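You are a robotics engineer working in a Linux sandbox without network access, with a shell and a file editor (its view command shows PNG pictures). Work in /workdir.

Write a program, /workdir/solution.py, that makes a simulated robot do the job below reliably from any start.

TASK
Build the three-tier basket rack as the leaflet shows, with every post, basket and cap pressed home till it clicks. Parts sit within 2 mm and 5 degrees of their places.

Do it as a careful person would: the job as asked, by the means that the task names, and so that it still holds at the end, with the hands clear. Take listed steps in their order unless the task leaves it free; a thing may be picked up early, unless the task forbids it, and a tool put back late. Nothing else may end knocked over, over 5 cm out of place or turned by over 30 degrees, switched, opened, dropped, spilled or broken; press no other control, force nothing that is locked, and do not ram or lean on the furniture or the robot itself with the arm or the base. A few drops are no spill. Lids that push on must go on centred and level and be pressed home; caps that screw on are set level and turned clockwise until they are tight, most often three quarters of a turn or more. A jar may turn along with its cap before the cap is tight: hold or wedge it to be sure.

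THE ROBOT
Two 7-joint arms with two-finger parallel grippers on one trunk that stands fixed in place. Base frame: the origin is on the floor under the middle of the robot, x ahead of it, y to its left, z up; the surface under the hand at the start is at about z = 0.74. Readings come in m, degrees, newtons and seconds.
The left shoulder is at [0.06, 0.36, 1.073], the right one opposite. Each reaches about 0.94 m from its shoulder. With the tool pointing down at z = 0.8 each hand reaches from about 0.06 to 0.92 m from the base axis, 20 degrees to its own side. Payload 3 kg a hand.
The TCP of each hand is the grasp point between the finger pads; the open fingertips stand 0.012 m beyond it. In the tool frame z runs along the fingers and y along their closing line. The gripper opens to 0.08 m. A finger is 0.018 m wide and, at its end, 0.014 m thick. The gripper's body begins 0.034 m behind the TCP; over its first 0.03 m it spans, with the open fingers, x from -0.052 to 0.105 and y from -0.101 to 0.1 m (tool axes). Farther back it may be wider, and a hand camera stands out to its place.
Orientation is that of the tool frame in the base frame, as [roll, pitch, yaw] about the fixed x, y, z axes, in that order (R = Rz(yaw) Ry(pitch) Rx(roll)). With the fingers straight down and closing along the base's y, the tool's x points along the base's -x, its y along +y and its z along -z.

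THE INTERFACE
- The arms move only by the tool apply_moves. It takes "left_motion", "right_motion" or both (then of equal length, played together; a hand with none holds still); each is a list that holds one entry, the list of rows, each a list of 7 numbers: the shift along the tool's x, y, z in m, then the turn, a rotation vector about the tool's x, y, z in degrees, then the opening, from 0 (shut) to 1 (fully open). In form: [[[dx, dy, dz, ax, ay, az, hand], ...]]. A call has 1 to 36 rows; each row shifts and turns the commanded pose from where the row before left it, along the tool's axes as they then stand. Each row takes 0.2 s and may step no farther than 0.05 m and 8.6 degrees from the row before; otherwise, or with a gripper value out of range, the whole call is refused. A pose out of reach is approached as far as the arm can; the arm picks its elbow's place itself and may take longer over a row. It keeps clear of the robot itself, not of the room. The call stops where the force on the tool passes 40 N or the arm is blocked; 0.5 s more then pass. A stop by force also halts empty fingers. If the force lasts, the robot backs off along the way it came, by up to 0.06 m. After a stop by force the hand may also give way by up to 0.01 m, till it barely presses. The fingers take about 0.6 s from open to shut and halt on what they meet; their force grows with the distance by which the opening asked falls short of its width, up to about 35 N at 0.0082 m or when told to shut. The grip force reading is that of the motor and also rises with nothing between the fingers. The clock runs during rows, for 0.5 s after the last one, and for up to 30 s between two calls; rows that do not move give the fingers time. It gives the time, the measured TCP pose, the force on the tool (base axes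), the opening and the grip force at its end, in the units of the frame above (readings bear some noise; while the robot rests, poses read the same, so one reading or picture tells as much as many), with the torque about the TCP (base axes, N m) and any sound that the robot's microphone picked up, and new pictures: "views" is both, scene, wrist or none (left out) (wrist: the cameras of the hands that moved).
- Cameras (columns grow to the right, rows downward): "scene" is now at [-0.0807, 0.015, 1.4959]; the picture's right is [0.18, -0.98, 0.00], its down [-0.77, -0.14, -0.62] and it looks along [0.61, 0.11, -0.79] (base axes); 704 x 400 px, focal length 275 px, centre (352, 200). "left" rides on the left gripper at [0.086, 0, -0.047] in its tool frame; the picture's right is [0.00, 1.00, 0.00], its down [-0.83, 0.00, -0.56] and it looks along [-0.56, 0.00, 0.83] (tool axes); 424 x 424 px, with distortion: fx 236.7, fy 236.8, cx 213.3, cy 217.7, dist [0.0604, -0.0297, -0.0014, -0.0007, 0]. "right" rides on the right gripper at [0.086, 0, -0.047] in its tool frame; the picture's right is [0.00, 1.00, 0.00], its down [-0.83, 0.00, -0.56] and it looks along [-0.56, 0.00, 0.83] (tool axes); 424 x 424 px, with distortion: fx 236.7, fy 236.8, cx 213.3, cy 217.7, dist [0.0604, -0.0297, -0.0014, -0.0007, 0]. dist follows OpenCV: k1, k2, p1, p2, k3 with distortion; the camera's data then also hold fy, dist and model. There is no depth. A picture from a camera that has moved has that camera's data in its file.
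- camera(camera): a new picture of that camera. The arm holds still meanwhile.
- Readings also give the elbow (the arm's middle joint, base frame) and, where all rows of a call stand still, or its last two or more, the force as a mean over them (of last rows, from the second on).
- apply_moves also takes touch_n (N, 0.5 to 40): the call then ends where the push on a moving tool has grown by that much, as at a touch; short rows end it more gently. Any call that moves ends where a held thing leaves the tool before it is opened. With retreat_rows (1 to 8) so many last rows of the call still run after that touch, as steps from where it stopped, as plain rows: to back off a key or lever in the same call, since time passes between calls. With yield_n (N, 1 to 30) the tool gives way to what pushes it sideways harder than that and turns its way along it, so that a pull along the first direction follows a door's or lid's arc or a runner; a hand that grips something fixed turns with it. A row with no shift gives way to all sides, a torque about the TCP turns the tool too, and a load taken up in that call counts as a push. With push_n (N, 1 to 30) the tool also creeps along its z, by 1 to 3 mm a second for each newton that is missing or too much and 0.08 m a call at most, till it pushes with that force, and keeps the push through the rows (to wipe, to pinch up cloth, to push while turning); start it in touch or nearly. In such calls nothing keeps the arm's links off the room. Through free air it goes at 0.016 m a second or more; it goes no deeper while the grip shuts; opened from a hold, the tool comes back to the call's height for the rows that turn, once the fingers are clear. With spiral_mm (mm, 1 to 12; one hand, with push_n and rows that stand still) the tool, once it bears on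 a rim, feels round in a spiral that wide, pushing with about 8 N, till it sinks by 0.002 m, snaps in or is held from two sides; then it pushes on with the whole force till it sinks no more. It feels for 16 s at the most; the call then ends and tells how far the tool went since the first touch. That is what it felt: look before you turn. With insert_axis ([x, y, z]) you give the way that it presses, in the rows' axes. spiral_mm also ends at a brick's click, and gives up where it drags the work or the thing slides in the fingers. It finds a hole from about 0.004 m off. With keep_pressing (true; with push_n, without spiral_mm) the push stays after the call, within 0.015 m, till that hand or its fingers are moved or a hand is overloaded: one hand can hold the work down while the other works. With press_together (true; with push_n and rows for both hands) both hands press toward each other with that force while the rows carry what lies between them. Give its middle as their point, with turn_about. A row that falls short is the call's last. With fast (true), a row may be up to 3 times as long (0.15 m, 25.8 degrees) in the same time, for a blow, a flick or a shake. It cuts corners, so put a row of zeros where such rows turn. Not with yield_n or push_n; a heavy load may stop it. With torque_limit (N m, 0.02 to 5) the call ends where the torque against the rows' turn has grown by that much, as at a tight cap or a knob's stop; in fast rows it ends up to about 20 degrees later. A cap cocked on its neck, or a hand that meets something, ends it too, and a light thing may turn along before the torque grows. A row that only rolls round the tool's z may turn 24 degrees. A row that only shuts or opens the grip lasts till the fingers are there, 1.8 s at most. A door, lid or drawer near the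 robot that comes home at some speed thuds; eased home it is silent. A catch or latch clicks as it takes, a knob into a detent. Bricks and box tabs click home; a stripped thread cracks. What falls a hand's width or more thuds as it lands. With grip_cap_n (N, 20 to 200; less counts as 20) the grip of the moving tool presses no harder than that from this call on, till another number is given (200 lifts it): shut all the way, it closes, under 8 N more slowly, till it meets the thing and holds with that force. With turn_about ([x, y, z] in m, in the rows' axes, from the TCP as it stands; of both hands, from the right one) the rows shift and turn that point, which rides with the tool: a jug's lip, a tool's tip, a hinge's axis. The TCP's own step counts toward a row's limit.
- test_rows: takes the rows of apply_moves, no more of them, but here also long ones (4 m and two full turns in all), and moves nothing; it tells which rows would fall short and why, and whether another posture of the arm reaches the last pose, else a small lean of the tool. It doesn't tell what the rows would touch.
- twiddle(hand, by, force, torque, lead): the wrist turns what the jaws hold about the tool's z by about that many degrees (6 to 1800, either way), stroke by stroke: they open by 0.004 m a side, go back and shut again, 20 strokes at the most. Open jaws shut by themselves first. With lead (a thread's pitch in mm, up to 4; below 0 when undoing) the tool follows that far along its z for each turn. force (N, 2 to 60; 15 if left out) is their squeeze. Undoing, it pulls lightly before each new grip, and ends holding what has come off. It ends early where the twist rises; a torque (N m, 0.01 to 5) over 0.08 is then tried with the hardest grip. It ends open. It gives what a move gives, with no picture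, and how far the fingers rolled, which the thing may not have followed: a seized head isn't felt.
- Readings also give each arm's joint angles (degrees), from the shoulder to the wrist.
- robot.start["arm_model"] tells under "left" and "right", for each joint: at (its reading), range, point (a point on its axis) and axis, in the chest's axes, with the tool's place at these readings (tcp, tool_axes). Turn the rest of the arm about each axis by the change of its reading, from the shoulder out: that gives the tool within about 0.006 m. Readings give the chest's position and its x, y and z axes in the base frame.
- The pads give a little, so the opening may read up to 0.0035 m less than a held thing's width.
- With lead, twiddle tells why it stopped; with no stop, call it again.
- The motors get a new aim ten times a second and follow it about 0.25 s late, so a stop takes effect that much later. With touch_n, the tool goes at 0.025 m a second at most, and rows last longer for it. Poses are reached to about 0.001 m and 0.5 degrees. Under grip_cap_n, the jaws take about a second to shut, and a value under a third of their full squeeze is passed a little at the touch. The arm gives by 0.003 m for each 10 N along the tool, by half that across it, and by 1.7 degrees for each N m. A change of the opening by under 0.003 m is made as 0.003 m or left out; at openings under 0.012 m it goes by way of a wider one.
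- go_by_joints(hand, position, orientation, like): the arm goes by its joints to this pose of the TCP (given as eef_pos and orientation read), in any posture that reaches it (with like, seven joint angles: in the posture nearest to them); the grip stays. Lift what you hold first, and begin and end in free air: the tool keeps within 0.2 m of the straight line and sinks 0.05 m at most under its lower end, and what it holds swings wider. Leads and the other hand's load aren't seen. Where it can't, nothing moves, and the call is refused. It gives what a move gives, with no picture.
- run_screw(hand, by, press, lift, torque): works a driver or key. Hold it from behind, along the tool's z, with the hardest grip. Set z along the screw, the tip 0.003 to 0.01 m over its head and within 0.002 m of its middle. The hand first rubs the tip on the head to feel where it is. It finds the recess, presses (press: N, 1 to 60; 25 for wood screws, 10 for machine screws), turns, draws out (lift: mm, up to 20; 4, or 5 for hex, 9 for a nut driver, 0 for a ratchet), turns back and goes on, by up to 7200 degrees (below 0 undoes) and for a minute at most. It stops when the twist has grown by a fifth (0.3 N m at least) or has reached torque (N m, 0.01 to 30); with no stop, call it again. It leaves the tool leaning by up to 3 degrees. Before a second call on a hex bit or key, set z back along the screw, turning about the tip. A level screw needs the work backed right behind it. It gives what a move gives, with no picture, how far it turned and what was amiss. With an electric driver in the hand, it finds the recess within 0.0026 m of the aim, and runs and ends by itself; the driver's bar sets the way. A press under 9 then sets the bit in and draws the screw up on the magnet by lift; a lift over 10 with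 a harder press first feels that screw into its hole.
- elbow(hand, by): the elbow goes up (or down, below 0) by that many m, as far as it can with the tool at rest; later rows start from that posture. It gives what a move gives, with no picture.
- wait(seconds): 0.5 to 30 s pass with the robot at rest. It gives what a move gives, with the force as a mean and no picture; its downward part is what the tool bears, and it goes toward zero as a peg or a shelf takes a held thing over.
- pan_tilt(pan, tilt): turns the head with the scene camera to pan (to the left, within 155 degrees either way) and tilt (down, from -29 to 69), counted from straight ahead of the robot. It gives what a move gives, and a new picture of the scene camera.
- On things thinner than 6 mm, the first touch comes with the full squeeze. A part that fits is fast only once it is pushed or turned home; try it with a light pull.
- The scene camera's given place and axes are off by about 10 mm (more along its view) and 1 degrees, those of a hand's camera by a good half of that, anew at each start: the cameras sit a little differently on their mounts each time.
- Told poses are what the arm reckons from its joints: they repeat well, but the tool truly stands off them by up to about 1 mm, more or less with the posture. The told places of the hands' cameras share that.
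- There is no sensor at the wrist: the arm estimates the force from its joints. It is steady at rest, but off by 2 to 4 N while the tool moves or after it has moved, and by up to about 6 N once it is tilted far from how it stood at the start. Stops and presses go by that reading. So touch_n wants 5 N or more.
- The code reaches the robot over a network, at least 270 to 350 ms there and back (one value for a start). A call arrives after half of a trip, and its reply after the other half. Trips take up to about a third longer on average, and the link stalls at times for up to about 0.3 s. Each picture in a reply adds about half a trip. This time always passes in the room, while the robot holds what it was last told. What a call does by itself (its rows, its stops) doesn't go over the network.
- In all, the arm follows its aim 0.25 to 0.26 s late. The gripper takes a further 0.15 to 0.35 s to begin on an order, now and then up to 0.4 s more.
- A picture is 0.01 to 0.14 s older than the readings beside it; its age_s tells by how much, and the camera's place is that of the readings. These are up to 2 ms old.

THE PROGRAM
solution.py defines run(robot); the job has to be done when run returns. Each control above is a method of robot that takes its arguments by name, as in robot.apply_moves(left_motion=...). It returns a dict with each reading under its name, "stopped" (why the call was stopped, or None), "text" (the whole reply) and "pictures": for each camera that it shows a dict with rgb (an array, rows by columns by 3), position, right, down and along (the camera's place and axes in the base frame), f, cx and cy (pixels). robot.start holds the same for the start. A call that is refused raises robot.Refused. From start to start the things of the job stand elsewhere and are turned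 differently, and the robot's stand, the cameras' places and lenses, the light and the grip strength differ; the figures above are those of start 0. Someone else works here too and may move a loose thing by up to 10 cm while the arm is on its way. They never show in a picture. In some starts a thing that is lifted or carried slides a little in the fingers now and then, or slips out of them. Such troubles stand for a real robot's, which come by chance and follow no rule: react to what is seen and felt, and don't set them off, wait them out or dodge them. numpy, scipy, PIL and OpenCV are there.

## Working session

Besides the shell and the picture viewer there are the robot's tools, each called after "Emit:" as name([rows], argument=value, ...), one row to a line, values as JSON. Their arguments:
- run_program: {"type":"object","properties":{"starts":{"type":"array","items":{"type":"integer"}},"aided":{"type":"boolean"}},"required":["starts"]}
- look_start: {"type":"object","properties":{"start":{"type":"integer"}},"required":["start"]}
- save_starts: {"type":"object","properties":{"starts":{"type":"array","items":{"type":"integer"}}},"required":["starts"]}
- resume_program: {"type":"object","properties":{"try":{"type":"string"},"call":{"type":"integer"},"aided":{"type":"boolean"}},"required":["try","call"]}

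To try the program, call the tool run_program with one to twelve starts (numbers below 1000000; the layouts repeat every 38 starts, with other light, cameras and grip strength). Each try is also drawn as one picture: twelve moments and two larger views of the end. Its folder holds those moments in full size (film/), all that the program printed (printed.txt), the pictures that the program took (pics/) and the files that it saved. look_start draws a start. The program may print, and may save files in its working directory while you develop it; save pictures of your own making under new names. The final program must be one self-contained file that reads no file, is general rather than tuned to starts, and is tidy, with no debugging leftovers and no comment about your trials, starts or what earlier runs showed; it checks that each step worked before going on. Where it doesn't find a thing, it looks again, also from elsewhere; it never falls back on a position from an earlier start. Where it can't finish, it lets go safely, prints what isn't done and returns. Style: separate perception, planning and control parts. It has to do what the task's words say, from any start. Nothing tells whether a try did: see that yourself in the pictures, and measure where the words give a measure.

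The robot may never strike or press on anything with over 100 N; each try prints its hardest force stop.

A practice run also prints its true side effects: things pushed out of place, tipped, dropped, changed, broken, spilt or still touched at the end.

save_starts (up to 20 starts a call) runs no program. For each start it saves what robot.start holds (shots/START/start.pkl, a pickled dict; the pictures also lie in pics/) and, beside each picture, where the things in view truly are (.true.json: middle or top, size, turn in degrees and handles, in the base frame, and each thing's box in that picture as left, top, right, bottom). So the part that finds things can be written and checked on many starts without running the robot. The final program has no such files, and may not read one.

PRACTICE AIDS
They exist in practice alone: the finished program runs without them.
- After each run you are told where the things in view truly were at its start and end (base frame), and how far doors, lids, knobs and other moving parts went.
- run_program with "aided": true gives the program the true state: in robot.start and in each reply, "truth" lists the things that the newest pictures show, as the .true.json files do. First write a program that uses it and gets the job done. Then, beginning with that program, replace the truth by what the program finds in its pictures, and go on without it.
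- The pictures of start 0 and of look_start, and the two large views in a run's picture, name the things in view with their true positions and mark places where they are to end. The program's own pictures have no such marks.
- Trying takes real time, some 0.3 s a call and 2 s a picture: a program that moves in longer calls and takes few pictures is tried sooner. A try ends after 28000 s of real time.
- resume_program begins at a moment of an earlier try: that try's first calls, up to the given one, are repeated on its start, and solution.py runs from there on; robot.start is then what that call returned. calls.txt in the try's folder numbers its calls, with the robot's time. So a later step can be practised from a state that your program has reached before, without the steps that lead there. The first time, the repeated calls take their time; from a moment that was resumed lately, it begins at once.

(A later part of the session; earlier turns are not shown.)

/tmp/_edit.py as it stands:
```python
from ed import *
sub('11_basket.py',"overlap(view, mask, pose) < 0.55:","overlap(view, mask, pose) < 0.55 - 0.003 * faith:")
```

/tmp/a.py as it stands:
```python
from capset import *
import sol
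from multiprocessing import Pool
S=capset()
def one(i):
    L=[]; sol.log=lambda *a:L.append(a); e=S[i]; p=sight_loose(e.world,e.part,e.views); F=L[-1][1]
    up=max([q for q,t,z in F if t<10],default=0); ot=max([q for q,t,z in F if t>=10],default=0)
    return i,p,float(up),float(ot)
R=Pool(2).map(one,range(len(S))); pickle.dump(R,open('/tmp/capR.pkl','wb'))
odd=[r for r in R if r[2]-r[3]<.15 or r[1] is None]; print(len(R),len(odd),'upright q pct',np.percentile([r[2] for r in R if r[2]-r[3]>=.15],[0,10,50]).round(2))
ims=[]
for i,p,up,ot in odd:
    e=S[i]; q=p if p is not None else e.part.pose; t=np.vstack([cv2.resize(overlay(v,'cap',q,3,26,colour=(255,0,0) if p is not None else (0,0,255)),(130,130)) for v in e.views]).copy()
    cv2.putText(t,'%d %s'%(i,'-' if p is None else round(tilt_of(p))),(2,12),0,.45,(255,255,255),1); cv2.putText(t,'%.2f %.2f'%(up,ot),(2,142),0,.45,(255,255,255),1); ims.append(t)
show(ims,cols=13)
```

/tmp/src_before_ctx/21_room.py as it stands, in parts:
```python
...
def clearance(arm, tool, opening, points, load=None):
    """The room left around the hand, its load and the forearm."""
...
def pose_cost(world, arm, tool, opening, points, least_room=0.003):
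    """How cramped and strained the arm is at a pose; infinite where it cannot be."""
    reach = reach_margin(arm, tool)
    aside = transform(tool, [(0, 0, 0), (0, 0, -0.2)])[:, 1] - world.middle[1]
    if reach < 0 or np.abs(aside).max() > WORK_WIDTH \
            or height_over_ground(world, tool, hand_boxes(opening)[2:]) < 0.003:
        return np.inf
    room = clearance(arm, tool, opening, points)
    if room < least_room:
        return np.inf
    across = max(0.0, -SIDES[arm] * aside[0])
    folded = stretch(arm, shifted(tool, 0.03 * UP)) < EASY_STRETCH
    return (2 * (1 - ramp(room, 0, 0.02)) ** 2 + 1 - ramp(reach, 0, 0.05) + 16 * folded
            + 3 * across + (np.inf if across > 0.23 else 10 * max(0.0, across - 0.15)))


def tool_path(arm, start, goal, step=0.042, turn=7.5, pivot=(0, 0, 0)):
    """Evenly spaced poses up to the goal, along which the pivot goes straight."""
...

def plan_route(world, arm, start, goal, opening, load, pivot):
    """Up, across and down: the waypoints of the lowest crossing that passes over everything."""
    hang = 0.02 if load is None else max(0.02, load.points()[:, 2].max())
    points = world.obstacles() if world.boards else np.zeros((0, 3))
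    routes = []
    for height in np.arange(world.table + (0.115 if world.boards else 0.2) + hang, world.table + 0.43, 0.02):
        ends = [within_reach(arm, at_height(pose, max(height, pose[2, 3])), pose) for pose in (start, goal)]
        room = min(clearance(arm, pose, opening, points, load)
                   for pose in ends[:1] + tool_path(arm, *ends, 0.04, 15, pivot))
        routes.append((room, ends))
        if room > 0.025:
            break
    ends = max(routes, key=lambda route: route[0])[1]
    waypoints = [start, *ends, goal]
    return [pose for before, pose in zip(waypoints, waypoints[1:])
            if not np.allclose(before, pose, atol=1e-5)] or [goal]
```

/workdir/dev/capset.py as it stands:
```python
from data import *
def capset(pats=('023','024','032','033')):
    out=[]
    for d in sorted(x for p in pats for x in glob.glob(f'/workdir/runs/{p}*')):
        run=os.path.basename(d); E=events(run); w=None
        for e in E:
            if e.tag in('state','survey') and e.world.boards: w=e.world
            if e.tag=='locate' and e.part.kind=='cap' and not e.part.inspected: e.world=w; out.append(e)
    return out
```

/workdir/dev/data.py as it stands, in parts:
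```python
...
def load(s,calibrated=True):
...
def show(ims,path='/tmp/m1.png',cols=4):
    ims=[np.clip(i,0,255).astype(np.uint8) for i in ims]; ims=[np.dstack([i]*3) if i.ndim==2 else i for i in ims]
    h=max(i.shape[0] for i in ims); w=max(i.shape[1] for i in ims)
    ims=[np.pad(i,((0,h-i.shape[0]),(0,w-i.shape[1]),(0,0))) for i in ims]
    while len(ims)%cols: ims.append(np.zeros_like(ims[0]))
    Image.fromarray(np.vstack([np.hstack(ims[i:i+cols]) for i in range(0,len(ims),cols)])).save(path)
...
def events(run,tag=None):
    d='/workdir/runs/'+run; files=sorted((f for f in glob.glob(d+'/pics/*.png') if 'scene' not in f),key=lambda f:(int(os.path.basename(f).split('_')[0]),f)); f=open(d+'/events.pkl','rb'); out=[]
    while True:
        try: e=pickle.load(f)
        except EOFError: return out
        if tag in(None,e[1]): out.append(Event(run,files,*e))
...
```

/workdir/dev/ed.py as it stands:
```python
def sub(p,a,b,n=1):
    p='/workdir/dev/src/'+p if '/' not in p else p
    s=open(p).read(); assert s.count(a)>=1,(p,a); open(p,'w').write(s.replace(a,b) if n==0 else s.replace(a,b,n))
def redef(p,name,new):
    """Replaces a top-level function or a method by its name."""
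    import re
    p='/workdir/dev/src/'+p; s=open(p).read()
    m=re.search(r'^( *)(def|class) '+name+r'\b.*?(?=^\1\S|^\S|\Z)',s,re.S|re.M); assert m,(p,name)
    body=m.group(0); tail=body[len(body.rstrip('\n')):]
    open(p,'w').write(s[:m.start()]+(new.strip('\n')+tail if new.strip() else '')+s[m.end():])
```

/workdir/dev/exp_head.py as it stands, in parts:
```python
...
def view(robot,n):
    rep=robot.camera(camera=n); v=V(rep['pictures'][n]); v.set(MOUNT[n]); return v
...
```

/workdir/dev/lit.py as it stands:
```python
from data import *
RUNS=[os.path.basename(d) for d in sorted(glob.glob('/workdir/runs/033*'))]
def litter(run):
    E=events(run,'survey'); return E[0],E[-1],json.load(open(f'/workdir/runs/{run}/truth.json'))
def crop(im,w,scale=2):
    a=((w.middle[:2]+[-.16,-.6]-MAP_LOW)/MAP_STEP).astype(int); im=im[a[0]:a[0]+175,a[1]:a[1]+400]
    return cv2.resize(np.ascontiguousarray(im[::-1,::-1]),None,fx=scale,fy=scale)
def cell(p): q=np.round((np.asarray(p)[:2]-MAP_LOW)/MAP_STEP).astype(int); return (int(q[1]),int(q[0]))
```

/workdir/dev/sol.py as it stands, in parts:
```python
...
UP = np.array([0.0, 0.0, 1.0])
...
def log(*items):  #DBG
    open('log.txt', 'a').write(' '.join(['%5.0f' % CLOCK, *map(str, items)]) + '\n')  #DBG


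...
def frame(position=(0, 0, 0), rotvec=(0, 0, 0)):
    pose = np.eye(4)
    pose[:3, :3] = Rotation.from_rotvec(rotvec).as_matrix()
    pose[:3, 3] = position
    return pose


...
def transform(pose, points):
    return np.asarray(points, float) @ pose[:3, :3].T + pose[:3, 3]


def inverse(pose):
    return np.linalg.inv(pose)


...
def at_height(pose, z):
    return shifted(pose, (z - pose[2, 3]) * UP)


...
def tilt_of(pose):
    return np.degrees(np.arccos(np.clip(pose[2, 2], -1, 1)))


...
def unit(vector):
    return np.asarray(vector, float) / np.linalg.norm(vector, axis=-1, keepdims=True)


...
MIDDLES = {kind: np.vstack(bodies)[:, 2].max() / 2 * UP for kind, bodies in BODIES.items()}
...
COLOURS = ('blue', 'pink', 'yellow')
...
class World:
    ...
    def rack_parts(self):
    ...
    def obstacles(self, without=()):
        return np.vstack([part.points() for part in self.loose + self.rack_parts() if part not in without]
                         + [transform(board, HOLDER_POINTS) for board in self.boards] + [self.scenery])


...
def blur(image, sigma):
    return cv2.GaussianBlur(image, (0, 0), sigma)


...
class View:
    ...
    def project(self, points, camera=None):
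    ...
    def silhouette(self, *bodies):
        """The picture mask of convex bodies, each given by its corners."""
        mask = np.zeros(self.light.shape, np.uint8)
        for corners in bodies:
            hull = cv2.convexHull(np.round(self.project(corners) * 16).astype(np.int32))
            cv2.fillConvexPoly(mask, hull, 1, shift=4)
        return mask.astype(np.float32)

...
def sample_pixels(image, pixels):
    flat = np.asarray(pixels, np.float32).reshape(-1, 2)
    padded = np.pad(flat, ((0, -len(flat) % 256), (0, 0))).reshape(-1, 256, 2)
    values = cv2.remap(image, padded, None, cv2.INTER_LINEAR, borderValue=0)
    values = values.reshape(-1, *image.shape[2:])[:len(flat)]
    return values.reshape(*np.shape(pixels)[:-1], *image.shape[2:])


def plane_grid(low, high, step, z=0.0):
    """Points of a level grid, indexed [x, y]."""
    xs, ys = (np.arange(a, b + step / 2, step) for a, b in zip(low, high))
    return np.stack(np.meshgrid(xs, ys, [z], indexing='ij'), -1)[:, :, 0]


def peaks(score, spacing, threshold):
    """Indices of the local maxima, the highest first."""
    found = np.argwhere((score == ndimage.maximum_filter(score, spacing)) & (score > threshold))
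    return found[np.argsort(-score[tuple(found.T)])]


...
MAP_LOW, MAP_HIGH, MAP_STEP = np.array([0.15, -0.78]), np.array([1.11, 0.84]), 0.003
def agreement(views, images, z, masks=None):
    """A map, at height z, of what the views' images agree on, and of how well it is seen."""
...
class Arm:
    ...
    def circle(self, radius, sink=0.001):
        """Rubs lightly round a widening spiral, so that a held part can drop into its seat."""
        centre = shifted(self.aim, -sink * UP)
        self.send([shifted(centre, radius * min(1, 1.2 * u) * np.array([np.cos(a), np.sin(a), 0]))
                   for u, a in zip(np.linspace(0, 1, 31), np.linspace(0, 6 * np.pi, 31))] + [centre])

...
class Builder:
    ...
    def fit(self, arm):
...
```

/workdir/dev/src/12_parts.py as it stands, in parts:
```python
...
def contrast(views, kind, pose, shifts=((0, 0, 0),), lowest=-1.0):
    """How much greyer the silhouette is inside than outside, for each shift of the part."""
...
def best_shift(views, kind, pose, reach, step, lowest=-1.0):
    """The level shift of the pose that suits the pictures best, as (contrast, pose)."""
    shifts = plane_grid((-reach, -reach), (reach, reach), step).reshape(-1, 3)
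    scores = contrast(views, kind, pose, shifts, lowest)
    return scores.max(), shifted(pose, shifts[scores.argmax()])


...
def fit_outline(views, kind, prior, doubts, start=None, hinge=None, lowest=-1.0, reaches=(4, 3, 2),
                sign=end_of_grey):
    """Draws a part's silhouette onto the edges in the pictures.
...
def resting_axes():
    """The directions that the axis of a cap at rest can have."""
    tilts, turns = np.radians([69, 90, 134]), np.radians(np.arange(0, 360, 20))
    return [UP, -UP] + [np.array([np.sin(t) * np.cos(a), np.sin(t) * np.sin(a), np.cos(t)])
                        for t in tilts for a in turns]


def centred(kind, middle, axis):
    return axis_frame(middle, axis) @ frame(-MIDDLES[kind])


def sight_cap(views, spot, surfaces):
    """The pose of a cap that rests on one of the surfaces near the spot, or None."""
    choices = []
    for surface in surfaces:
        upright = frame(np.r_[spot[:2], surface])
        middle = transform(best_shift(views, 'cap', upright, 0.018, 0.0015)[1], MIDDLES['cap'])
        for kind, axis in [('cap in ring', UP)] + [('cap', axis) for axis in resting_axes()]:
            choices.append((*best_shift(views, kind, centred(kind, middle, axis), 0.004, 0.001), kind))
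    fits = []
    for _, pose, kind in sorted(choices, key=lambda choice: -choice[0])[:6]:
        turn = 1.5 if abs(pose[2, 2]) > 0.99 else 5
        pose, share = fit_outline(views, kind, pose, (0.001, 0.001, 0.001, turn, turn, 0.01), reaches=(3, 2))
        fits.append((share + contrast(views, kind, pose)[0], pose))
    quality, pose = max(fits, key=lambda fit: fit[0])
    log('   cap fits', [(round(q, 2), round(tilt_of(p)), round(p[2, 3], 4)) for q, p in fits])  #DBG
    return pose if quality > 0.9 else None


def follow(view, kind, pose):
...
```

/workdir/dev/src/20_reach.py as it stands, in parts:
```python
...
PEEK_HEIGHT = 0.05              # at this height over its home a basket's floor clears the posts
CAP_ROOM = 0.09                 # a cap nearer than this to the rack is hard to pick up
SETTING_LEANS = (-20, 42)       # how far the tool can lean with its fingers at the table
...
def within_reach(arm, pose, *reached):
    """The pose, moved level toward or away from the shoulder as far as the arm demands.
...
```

```bash
cd /workdir; for d in $(ls -d runs/0[2-3]*); do s=$(grep -h "slipped" $d/printed.txt 2>/dev/null | sed 's/Trying again: the //; s/ slipped out of the fingers.//' | tr '\n' ';'); n=$(grep -c . $d/calls.txt); echo "$(basename $d) $n $s"; done | awk '$2>150' | cut -c1-170; grep -h -B3 -A2 "left the tool\|has left" runs/0[23]*/log.txt | cut -c1-200 | head -70
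```

```text
020_start1 165 
020_start11 170 
020_start23 190 
023_start0 416 
023_start1 1010 
023_start23 183 
024_start1 420 
024_start11 686 
024_start23 420 yellow basket;
024_start4 449 blue basket;
024_start6 433 
024_start7 185 
025_start23 410 
026_start23 413 
027_start23 433 
028_start23 517 
029_start23 484 
030_start23 590 
031_start23 607 
032_start1 508 
032_start11 619 
032_start23 454 post;cap;
032_start40 392 
032_start51 432 
032_start57 968 
032_start68 511 
032_start7 324 
032_start72 483 yellow basket;
  491    locate yellow (896.0 -228.4 750.0 | 0.0 0.0 0.6) -> (888.8 -228.8 751.7 | 0.2 5.1 2.1)
  496    locate yellow (888.8 -228.8 751.7 | 0.2 5.1 2.1) -> (888.9 -228.9 752.0 | 0.1 5.1 2.1)
  498    grip yellow 0.0138 [0.0, 3.1, 1.7]
  500    STOP stopped in row 4 (right hand): the held thing left the tool; the commanded pose is now the measured one (883.0 -296.9 822.0 | -179.8 -14.7 2.3) 0.0
  500 TROUBLE
  528    elbow left 0.06 -> 0.0
--
  180    locate blue (457.8 -2.5 751.0 | 0.4 -0.0 179.4) -> (457.8 -2.2 751.1 | 0.5 -0.2 179.5)
  183    grip blue 0.0138 [-0.8, 0.3, 1.8]
  184 fit blue right
  191    STOP stopped in row 10 (right hand): the held thing left the tool; the commanded pose is now the measured one (287.0 -50.6 806.1 | -178.1 0.0 -90.2) 0.0
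  191 TROUBLE
  223    posts [0.73, 0.73, 0.72, 0.68, 0.63, 0.62, 0.57, 0.56, 0.12, 0.27, 0.12]
--
  467    grip post 0.0163 [0.8, 1.9, 2.6]
  468 fit post right
  470    heard thud
  470    STOP stopped in row 6 (right hand): the held thing left the tool; the commanded pose is now the measured one (640.3 -211.4 956.5 | -179.6 0.2 -170.2) 0.0
  470 TROUBLE
  493    elbow left 0.06 -> 0.01
--
  604    grip cap 0.0202 [0.2, 2.3, 2.1]
  606 fit cap right
  609    heard thud
  609    STOP stopped in row 13 (right hand): the held thing left the tool; the commanded pose is now the measured one (706.2 -111.5 1043.6 | -179.9 -0.8 -162.4) 0.0
  609 TROUBLE
  615    elbow right 0.07 -> 0.04
--
  158    slide 0.0
  158    held 0.97 (0.5 0.0 23.8 | 180.0 0.2 180.0) -> (0.5 0.8 23.8 | 180.0 0.1 180.0)
  158 put aside right (525.0 -450.0 749.0 | -0.0 0.0 60.0) [60.  0.  0.]
  162    STOP stopped in row 4 (right hand): the held thing left the tool; the commanded pose is now the measured one (315.1 -142.8 898.1 | 179.7 0.1 -119.7) 0.0
  162 TROUBLE
  193    posts [0.73, 0.73, 0.7, 0.68, 0.68, 0.6, 0.54, 0.61, 0.39, 0.11, 0.38, 0.14, 0.1]
--
  618    grip yellow 0.014 [1.2, 0.9, 1.7]
  620 fit yellow right
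  622    heard thud
  622    STOP stopped in row 6 (right hand): the held thing left the tool; the commanded pose is now the measured one (836.6 -266.2 1049.0 | -168.1 -0.3 -46.0) 0.0
  622 TROUBLE
  648    elbow left 0.07 -> 0.03
--
  164    locate cap (460.1 375.2 750.1 | 0.0 0.0 -0.0) -> (460.0 375.0 750.1 | -0.1 -0.1 0.0)
  170    grip cap 0.0205 [0.0, -1.3, -0.2]
  174    heard thud, thud
  174    STOP stopped in row 9 (left hand): the held thing left the tool; the commanded pose is now the measured one (684.6 439.5 978.8 | -180.0 -0.2 155.0) 0.0
  181    locate divider (483.0 -255.0 749.2 | 0.0 0.0 92.0) -> (482.6 -255.1 749.2 | 0.2 0.0 89.8)
  187    locate divider (489.0 339.0 749.2 | 0.0 0.0 88.0) -> (490.0 340.7 749.3 | 0.1 0.1 89.7)
```

```bash
cd /workdir/dev; cat > /tmp/b.py <<'EOF'
from lit import *
ims=[]
for run in RUNS:
    e0,e1,T=litter(run); w=e0.world
    V=e1.views; rgb=np.dstack([agreement(V,[v.rgb[...,c].copy() for v in V],w.table+.012)[0] for c in range(3)])
    rgb=np.ascontiguousarray(np.clip(rgb*1.25,0,255).astype(np.uint8))
    for l in open(f'/workdir/runs/{run}/log.txt'):
        if 'DROP' in l:
            k=l.split()[2]; p=[float(x) for x in l.split('[')[1].split(']')[0].split()]
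            cv2.drawMarker(rgb,cell(p),{'post':(255,0,0),'cap':(0,255,0),'divider':(0,0,255)}[k],cv2.MARKER_CROSS,6)
    ims.append(crop(rgb,w,2))
show(ims,cols=2)
EOF
./py -W ignore /tmp/b.py 2>&1 | tail -3; PYTHONPATH=. python3 -c "print(1)"; cat py pe
```

```text
1
#!/bin/bash
cd /workdir/dev; python3 build.py; PYTHONPATH=$PYTHONPATH:/workdir/dev OMP_NUM_THREADS=1 OPENBLAS_NUM_THREADS=1 python3 "$@"
#!/bin/bash
# runs an edit script from stdin
cd /workdir/dev; (echo "from ed import *"; cat) > /tmp/_edit.py; PYTHONPATH=$PYTHONPATH:/workdir/dev python3 /tmp/_edit.py
```

View /tmp/m1.png

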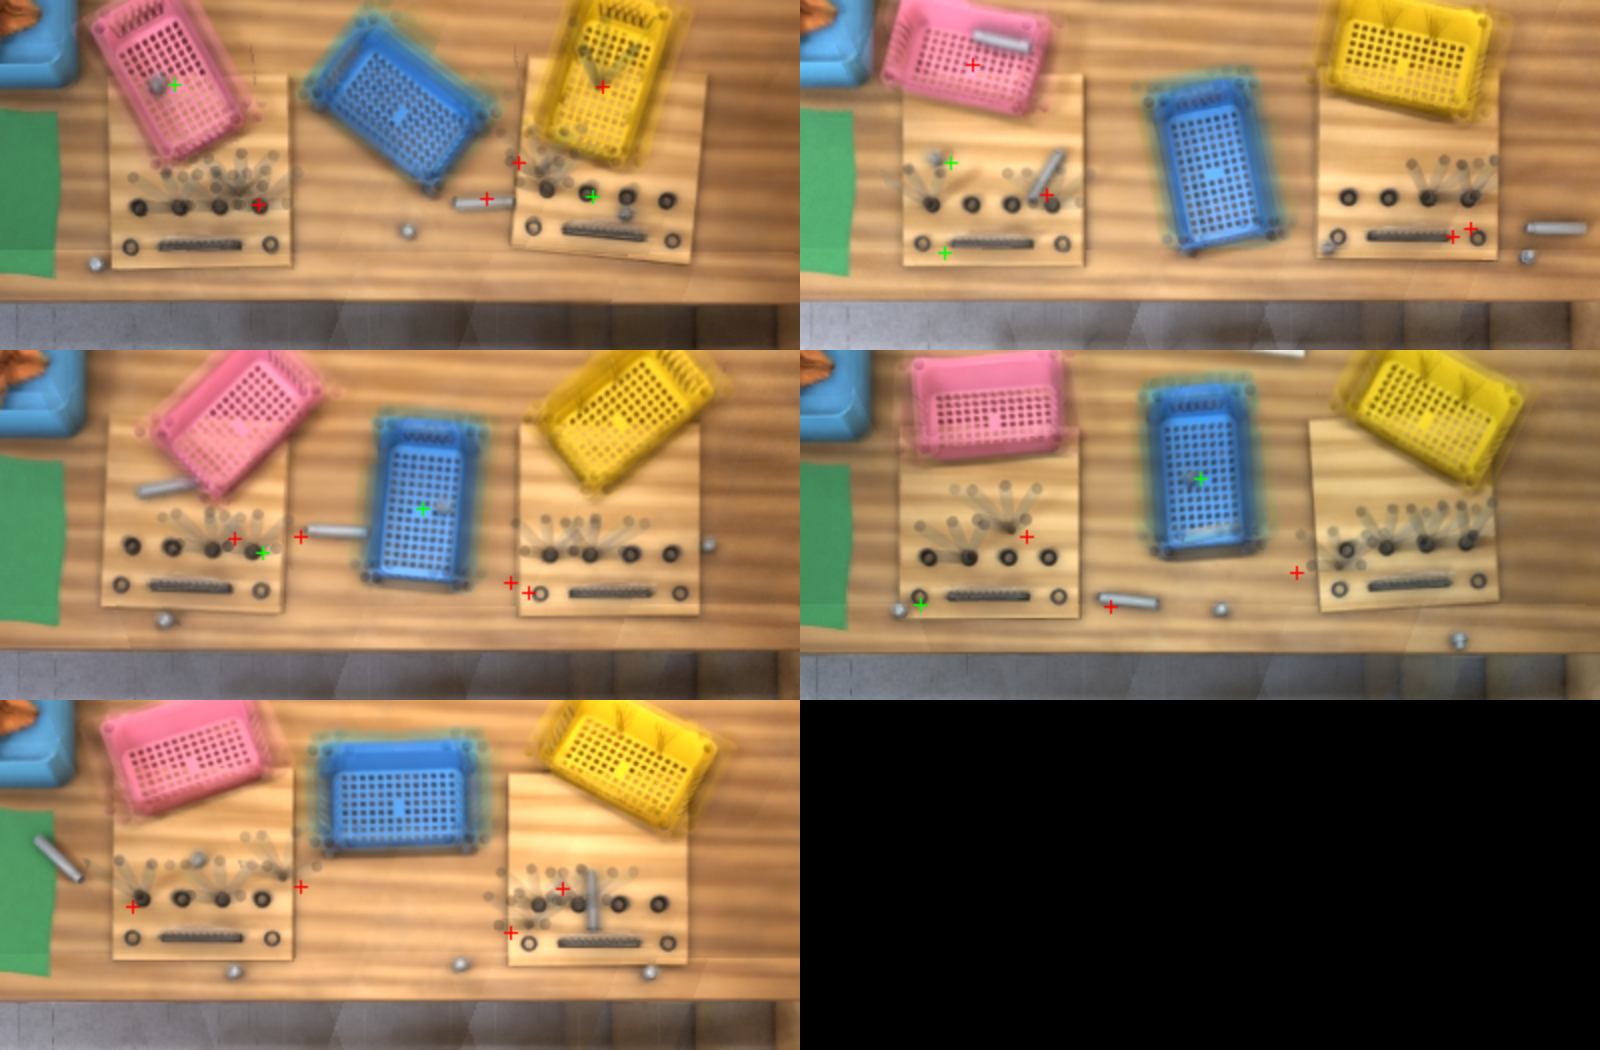

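```bash
cd /workdir/dev; cp -r src /tmp/src_ctx2; ./pe <<'EOF'
redef('src/12_parts.py','sight_cap','''def sight_cap(views, spot, surfaces):
    """The pose of a cap that rests on one of the surfaces near the spot, and how well it fits."""
    level, tilted = [], []
    for surface in surfaces:
        upright = frame(np.r_[spot[:2], surface])
        middle = transform(best_shift(views, 'cap', upright, 0.018, 0.0015)[1], MIDDLES['cap'])
        for kind, axis in [('cap in ring', UP)] + [('cap', axis) for axis in resting_axes()]:
            choice = (*best_shift(views, kind, centred(kind, middle, axis), 0.004, 0.001), kind)
            (level if abs(axis[2]) > 0.99 else tilted).append(choice)
    fits = []
    for _, pose, kind in level + sorted(tilted, key=lambda choice: -choice[0])[:5]:
        turn = 1.5 if abs(pose[2, 2]) > 0.99 else 5
        pose, share = fit_outline(views, kind, pose, (0.001, 0.001, 0.001, turn, turn, 0.01), reaches=(3, 2))
        fits.append((share + contrast(views, kind, pose)[0] + 0.13 * (tilt_of(pose) < 15), pose))
    log('   cap fits', [(round(float(q), 2), round(tilt_of(p)), round(float(p[2, 3]), 4)) for q, p in fits])  #DBG
    quality, pose = max(fits, key=lambda fit: fit[0])
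    return pose if quality > 0.95 else None
''')
redef('src/21_room.py','plan_route','''def plan_route(world, arm, start, goal, opening, load, pivot):
    """Waypoints that pass over everything on the way. A load is carried no higher than need be."""
    points = world.obstacles() if world.boards else np.zeros((0, 3))
    track = [start, *tool_path(arm, start, goal, 0.04, 7.5, pivot)]

    def raised(pose, z):
        return within_reach(arm, at_height(pose, z), pose, start, goal)

    def free_height(pose):
        z = world.table + CARRY_HEIGHT + load.points()[:, 2].max() if load else \\
            max(pose[2, 3], world.table + (0.135 if world.boards else 0.22))
        while z < world.table + 0.42 and clearance(arm, raised(pose, z), opening, points, load) < 0.025:
            z += 0.015
        return z

    heights = ndimage.maximum_filter([free_height(pose) for pose in track], 3)
    heights[[0, -1]] = np.maximum(heights[[0, -1]], (start[2, 3], goal[2, 3]))
    steps = np.arange(len(track))
    heights = (heights - CLIMB * np.abs(steps[:, None] - steps)).max(1)
    waypoints = [start, *map(raised, track, heights), goal]
    return [pose for before, pose in zip(waypoints, waypoints[1:])
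            if not np.allclose(before, pose, atol=1e-5)] or [goal]
''')
sub('src/20_reach.py','CAP_ROOM = ','''CARRY_HEIGHT = 0.04             # the least height of a carried part over the table
CLIMB = 0.06                    # the most that a route rises in each of its steps
MOST_ACROSS = 0.23              # how far past the middle an arm may work
CAP_ROOM = ''')
sub('src/21_room.py','np.inf if across > 0.23','np.inf if across > MOST_ACROSS')
EOF
cat ed.py; sed -i 's/F=L\[-1\]\[1\]/F=[l for l in L if "cap fits" in l[0]][-1][1]/' /tmp/a.py; cp /tmp/capR.pkl /tmp/capR0.pkl; time ./py -W ignore /tmp/a.py; python3 - <<'EOF'
import pickle,numpy as np
A=pickle.load(open('/tmp/capR0.pkl','rb'));B=pickle.load(open('/tmp/capR.pkl','rb'))
t=lambda p: None if p is None else round(np.degrees(np.arccos(np.clip(p[2,2],-1,1))))
for a,b in zip(A,B):
    if (a[1] is None)!=(b[1] is None) or (a[1] is not None and (abs(t(a[1])-t(b[1]))>8 or np.abs(a[1][:3,3]-b[1][:3,3]).max()>.002)): print(a[0],t(a[1]),t(b[1]),np.round(a[2:],2),np.round(b[2:],2))
EOF
```

```text
def sub(p,a,b,n=1):
    p='/workdir/dev/src/'+p if '/' not in p else p
    s=open(p).read(); assert s.count(a)>=1,(p,a); open(p,'w').write(s.replace(a,b) if n==0 else s.replace(a,b,n))
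def redef(p,name,new):
    """Replaces a top-level function or a method by its name."""
    import re
    p='/workdir/dev/src/'+p; s=open(p).read()
    m=re.search(r'^( *)(def|class) '+name+r'\b.*?(?=^\1\S|^\S|\Z)',s,re.S|re.M); assert m,(p,name)
    body=m.group(0); tail=body[len(body.rstrip('\n')):]
    open(p,'w').write(s[:m.start()]+(new.strip('\n')+tail if new.strip() else '')+s[m.end():])
188 56 upright q pct [1.29 1.59 1.72]Traceback (most recent call last):
  File "/tmp/_edit.py", line 2, in <module>
    redef('src/12_parts.py','sight_cap','''def sight_cap(views, spot, surfaces):
    ~~~~~^^^^^^^^^^^^^^^^^^^^^^^^^^^^^^^^^^^^^^^^^^^^^^^^^^^^^^^^^^^^^^^^^^^^^^^
        """The pose of a cap that rests on one of the surfaces near the spot, and how well it fits."""
        ^^^^^^^^^^^^^^^^^^^^^^^^^^^^^^^^^^^^^^^^^^^^^^^^^^^^^^^^^^^^^^^^^^^^^^^^^^^^^^^^^^^^^^^^^^^^^^
    ...<14 lines>...
        return pose if quality > 0.95 else None
        ^^^^^^^^^^^^^^^^^^^^^^^^^^^^^^^^^^^^^^^
    ''')
    ^^^^
  File "/workdir/dev/ed.py", line 7, in redef
    p='/workdir/dev/src/'+p; s=open(p).read()
                               ~~~~^^^
FileNotFoundError: [Errno 2] No such file or directory: '/workdir/dev/src/src/12_parts.py'

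real	0m32.764s
user	0m55.767s
sys	0m2.496s
```

```bash
cd /workdir/dev; sed -i "s#'src/#'#g" /tmp/_edit.py; PYTHONPATH=/workdir/dev python3 /tmp/_edit.py; time ./py -W ignore /tmp/a.py; cat > /tmp/cmp.py <<'EOF'
import pickle,numpy as np
A=pickle.load(open('/tmp/capR0.pkl','rb'));B=pickle.load(open('/tmp/capR.pkl','rb'))
t=lambda p: None if p is None else round(np.degrees(np.arccos(np.clip(p[2,2],-1,1))))
for a,b in zip(A,B):
    if (a[1] is None)!=(b[1] is None) or (a[1] is not None and (abs(t(a[1])-t(b[1]))>8 or np.abs(a[1][:3,3]-b[1][:3,3]).max()>.002)): print(a[0],t(a[1]),t(b[1]),np.round(a[2:],2),np.round(b[2:],2))
EOF
python3 /tmp/cmp.py; cat dry.py | head -80
```

```text
188 29 upright q pct [1.42 1.67 1.81]
102 133 180 [0.   1.27] [1.51 1.74]
112 139 0 [1.   1.04] [1.13 1.04]
"""Kinematic dry run of planning + control on the true layouts."""
from data import *
import re, sol, io, contextlib, traceback
from multiprocessing import Pool
class Fake:
    class Refused(Exception): pass
    def __init__(s):
        s.p={'left':tool_pose((.5,.265,1.04)),'right':tool_pose((.61,-.185,1.02))}; s.g={'left':.08,'right':.08}; s.t=0; s.w={'left':0,'right':0}
        s.start=s.rep(); s.hook=None
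    def rep(s):
        r={'stopped':None,'clock':s.t,'text':'','pictures':{}}
        for n in s.p:
            r[n+'_eef_pos']=s.p[n][:3,3].copy(); r[n+'_orientation']=Rotation.from_matrix(s.p[n][:3,:3]).as_euler('xyz',degrees=True); r[n+'_finger_gap']=max(s.g[n],s.w[n]); r[n+'_ft_force']=[0,0,0]; r[n+'_joint angles']=[0]*7; r[n+'_elbow']=SHOULDERS[n]+.3*UP
        return r
    def apply_moves(s,left_motion=None,right_motion=None,**k):
        n='left' if left_motion else 'right'; rows=(left_motion or right_motion)[0]; assert 1<=len(rows)<=36
        for r in rows:
            assert np.linalg.norm(r[:3])<=.05 and np.linalg.norm(r[3:6])<=8.6 and 0<=r[6]<=1,r
            s.p[n]=s.p[n]@frame(r[:3],np.radians(r[3:6])); s.g[n]=r[6]*.08; s.t+=.2; s.hook(n,k)
        s.t+=.9
        return s.rep()
class NoView:
    def past(s,l): return s
def true_world(s,rng):
    w=World(); T=truth(s); divs=[t for t in T if 'divider' in t['name']]
    w.boards=[level_frame((*t['centre'][:2],.749),wrap(t['yaw']+90,180)) for t in divs]
    mid=np.mean([b[:3,3] for b in w.boards],0); w.front_edge=mid[0]-.10
    w.scenery=block((mid[0]+.405,mid[1]-.15,.74),(mid[0]+.43,mid[1]+.2,1.0),.025)
    g=plane_grid(MAP_LOW,MAP_HIGH,MAP_STEP); w.bare=(g[...,0]>w.front_edge)&(g[...,1]<mid[1]+.5)&(g[...,0]<mid[0]+.12)
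    for t in T:
        n=t['name']; c=np.array(t['centre'])
        if 'divider' in n: w.loose.append(Part('divider',level_frame((*c[:2],.749),t['yaw'])))
        elif 'basket' in n: k=n.split()[-2]; w.loose.append(Part(k,level_frame((*c[:2],.751),t['yaw'])))
        elif 'post' in n: w.loose.append(Part('post',frame((*c[:2],.749))))
        elif 'cap' in n:
            a=rng.uniform(0,6.28); tl=np.radians(t['tilt']); w.loose.append(Part('cap',centred('cap',c,np.array([np.sin(tl)*np.cos(a),np.sin(tl)*np.sin(a),np.cos(tl)]))))
    while len(w.parts('cap'))<4:
        p=np.array([mid[0]+rng.uniform(-.08,.05),mid[1]+rng.uniform(-.45,0),0]); p[2]=w.ground(p)
        if np.linalg.norm(w.obstacles()[:,:2]-p[:2],axis=1).min()>.035: w.loose.append(Part('cap',frame(p)))
    return w
RIM=lambda L:sum(abs(float(x))<6 for x in re.findall(r'pick (?:blue|pink|yellow).*\n.*?(-?[0-9]+)\. *\]',L))
def one(s):
    os.makedirs(f'/tmp/dry/{s}',exist_ok=True); os.chdir(f'/tmp/dry/{s}'); open('log.txt','w')
    R=Fake(); B=Builder(R); B.world=true_world(s,np.random.default_rng(s)); B.surveyed=True; worst={'room':(1,''),'reach':(1,''),'arms':(1,'')}; cur=[None]
    def hook(n,k):
        a=B.arms[n]; p=R.p[n]; where=f'{n} t={R.t:.0f} {B.world.next_kind()}'
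        worst['reach']=min(worst['reach'],(round(float(reach_margin(n,p)),3),where))
        if p[2,3]<1.08 and 'touch_n' not in k:
            near=[q for q in B.world.loose if np.linalg.norm(q.middle-p[:3,3])<.03 or (q.kind in('post','divider') and np.linalg.norm(q.middle-p[:3,3])<.05) or (q.kind in COLOURS and footprint_distance(q.pose,p[:3,3])<.001)]
            pts=B.world.obstacles(near); worst['room']=min(worst['room'],(round(float(box_distance(hand_boxes(.03)[2:],p,pts)),3),where))
        o=R.p['left' if n=='right' else 'right']; worst['arms']=min(worst['arms'],(round(box_distance(hand_boxes(.03)[2:],p,transform(o,np.vstack([block(*b,.03) for b in hand_boxes(.03)[2:]]))),3),where))
    R.hook=hook
    for a in B.arms.values():
        a.look=lambda:NoView()
        def pd(depth,force,step=0,a=a):
            if force==TOUCH: a.feel(shifted(a.aim,-.022*UP),6)
            elif force==10: a.feel(shifted(a.aim,-.020*UP),6)
            else: a.clicks+=1
        a.push_down=pd
        def grip(part,width,a=a): R.w[a.name]=width; return Arm.grip(a,part,width)
        a.grip=grip
        def rel(a=a):
            p=Arm.release(a); R.w[a.name]=0
            if p.kind=='cap' and tilt_of(p.pose)<35: p.pose=frame((*p.middle[:2],B.world.ground(p.middle)))
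            return p
        a.release=rel
    def locate(part,views): part.inspected=True
    B.locate=locate; B.locate_rack=lambda v,as_seen=False:True; B.between_ribs=lambda a,s:True; B.feel_for_socket=lambda a,h,m:Builder.feel_for_socket(B,a,h,m)+.005; B.locate_load=lambda a,v:None
    def survey(): B.surveyed=True
    B.survey=survey
    f=io.StringIO(); t=time.time()
    with contextlib.redirect_stdout(f):
        try: B.build(); B.finish()
        except Exception: print(traceback.format_exc()[-700:])
    L=open('log.txt').read()
    return f"{s} left {len(B.world.left_to_do())} sim {R.t:.0f} aside {L.count('put aside')} ho {L.count('hand over')} rim {RIM(L)} {' | '.join('%s %.3f %s'%(k,*v) for k,v in worst.items() if v[0]<(.029 if k=='arms' else .007))} {sorted(set(f.getvalue().splitlines()))[:3] if 'File' not in f.getvalue() else f.getvalue()}"
if __name__=='__main__':
    for r in Pool(2).imap(one,[int(a) for a in sys.argv[1:]] or range(38)): print(r,flush=True)
real	0m31.812s
user	0m56.293s
sys	0m1.909s
```

```bash
cd /workdir/dev; cat > /tmp/b.py <<'EOF'
from lit import *
def ground(w,points):
    height=w.ground(points)
    for basket in [p.pose for p in w.loose if p.kind in COLOURS]+[w.rack]*(w.tiers>0):
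        local=transform(inverse(basket),points)
        height=np.where((np.abs(local[...,:2])<[.096,.056]).all(-1),points[...,2]-local[...,2]+.0015,height)
    return height
def unexplained(view,known,z):
    px=view.focal[0]*.001/(view.position[2]-z)*.85
    disc=lambda mm:cv2.getStructuringElement(cv2.MORPH_ELLIPSE,(int(mm*px/2)*2+1,)*2)
    pale=cv2.morphologyEx(blur(view.pale,.6),cv2.MORPH_OPEN,disc(9))
    return pale-cv2.morphologyEx(pale,cv2.MORPH_OPEN,disc(60))
def spots(V,w,known):
    grid=plane_grid(MAP_LOW,MAP_HIGH,MAP_STEP,w.table); grid[...,2]=ground(w,grid)+.012
    bodies=[b for p in known for b in p.bodies()]
    vals=[];seen=[]
    for v in V:
        px=v.project(grid); m=v.clear*(1-cv2.dilate(v.silhouette(*bodies),np.ones((5,5))))
        s=(sample_pixels(m,px)>.99)&(unit(v.position-grid)[...,2]>.55)
        vals.append(s*sample_pixels(unexplained(v,known,w.table),px)); seen.append(s)
    vals=-np.sort(-np.array(vals),0); n=np.sum(seen,0); k=np.maximum((n+1)//2,2)
    score=(vals*(np.arange(len(V))[:,None,None]<k)).sum(0)/k
    return blur(score.astype(np.float32),1.),grid
ims=[]
sets=[(run,litter(run)[1]) for run in RUNS]+[(r,events(r,'survey')[-1]) for r in('032_start23','032_start4','032_start57')]
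for run,e1 in sets:
    w=e1.world; V=e1.views
    known=[p for p in w.loose+w.rack_parts() if p.kind in('post','divider')]+[p for p in w.rack_parts() if p.kind=='cap']
    sc,grid=spots(V,w,known)
    rgb=np.dstack([agreement(V,[v.rgb[...,c].copy() for v in V],w.table+.012)[0] for c in range(3)])*.6
    rgb[...,1]+=sc*255; rgb=np.ascontiguousarray(np.clip(rgb,0,255).astype(np.uint8))
    P=[c for c in peaks(sc,11,.25) if w.front_edge<grid[tuple(c)][0]<w.back_edge and abs(grid[tuple(c)][1]-w.middle[1])<.6]
    for c in P: cv2.circle(rgb,(int(c[1]),int(c[0])),7,(255,0,0),1)
    print(run,[round(float(sc[tuple(c)]),2) for c in P])
    ims.append(crop(rgb,w,2))
show(ims,cols=2)
EOF
./py -W ignore /tmp/b.py 2>&1 | tail -9
```

```text
033_start41 [0.99, 0.99, 0.99, 0.99, 0.98, 0.9, 0.55, 0.35, 0.35, 0.27, 0.26, 0.26]
033_start48 [0.99, 0.98, 0.98, 0.98, 0.98, 0.94, 0.88, 0.41, 0.39, 0.27]
033_start52 [1.0, 0.99, 0.99, 0.98, 0.97, 0.52, 0.3, 0.27, 0.26]
033_start60 [0.99, 0.98, 0.98, 0.97, 0.96, 0.83, 0.69, 0.65, 0.33, 0.29]
033_start66 [1.0, 0.99, 0.98, 0.98, 0.97, 0.96, 0.95, 0.42, 0.34, 0.32, 0.28, 0.27]
032_start23 [0.95, 0.38, 0.37, 0.34, 0.29, 0.26]
032_start4 [0.99, 0.93, 0.9, 0.62, 0.59, 0.37, 0.37, 0.35, 0.25, 0.25]
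032_start57 [0.99, 0.97, 0.96, 0.86]
```

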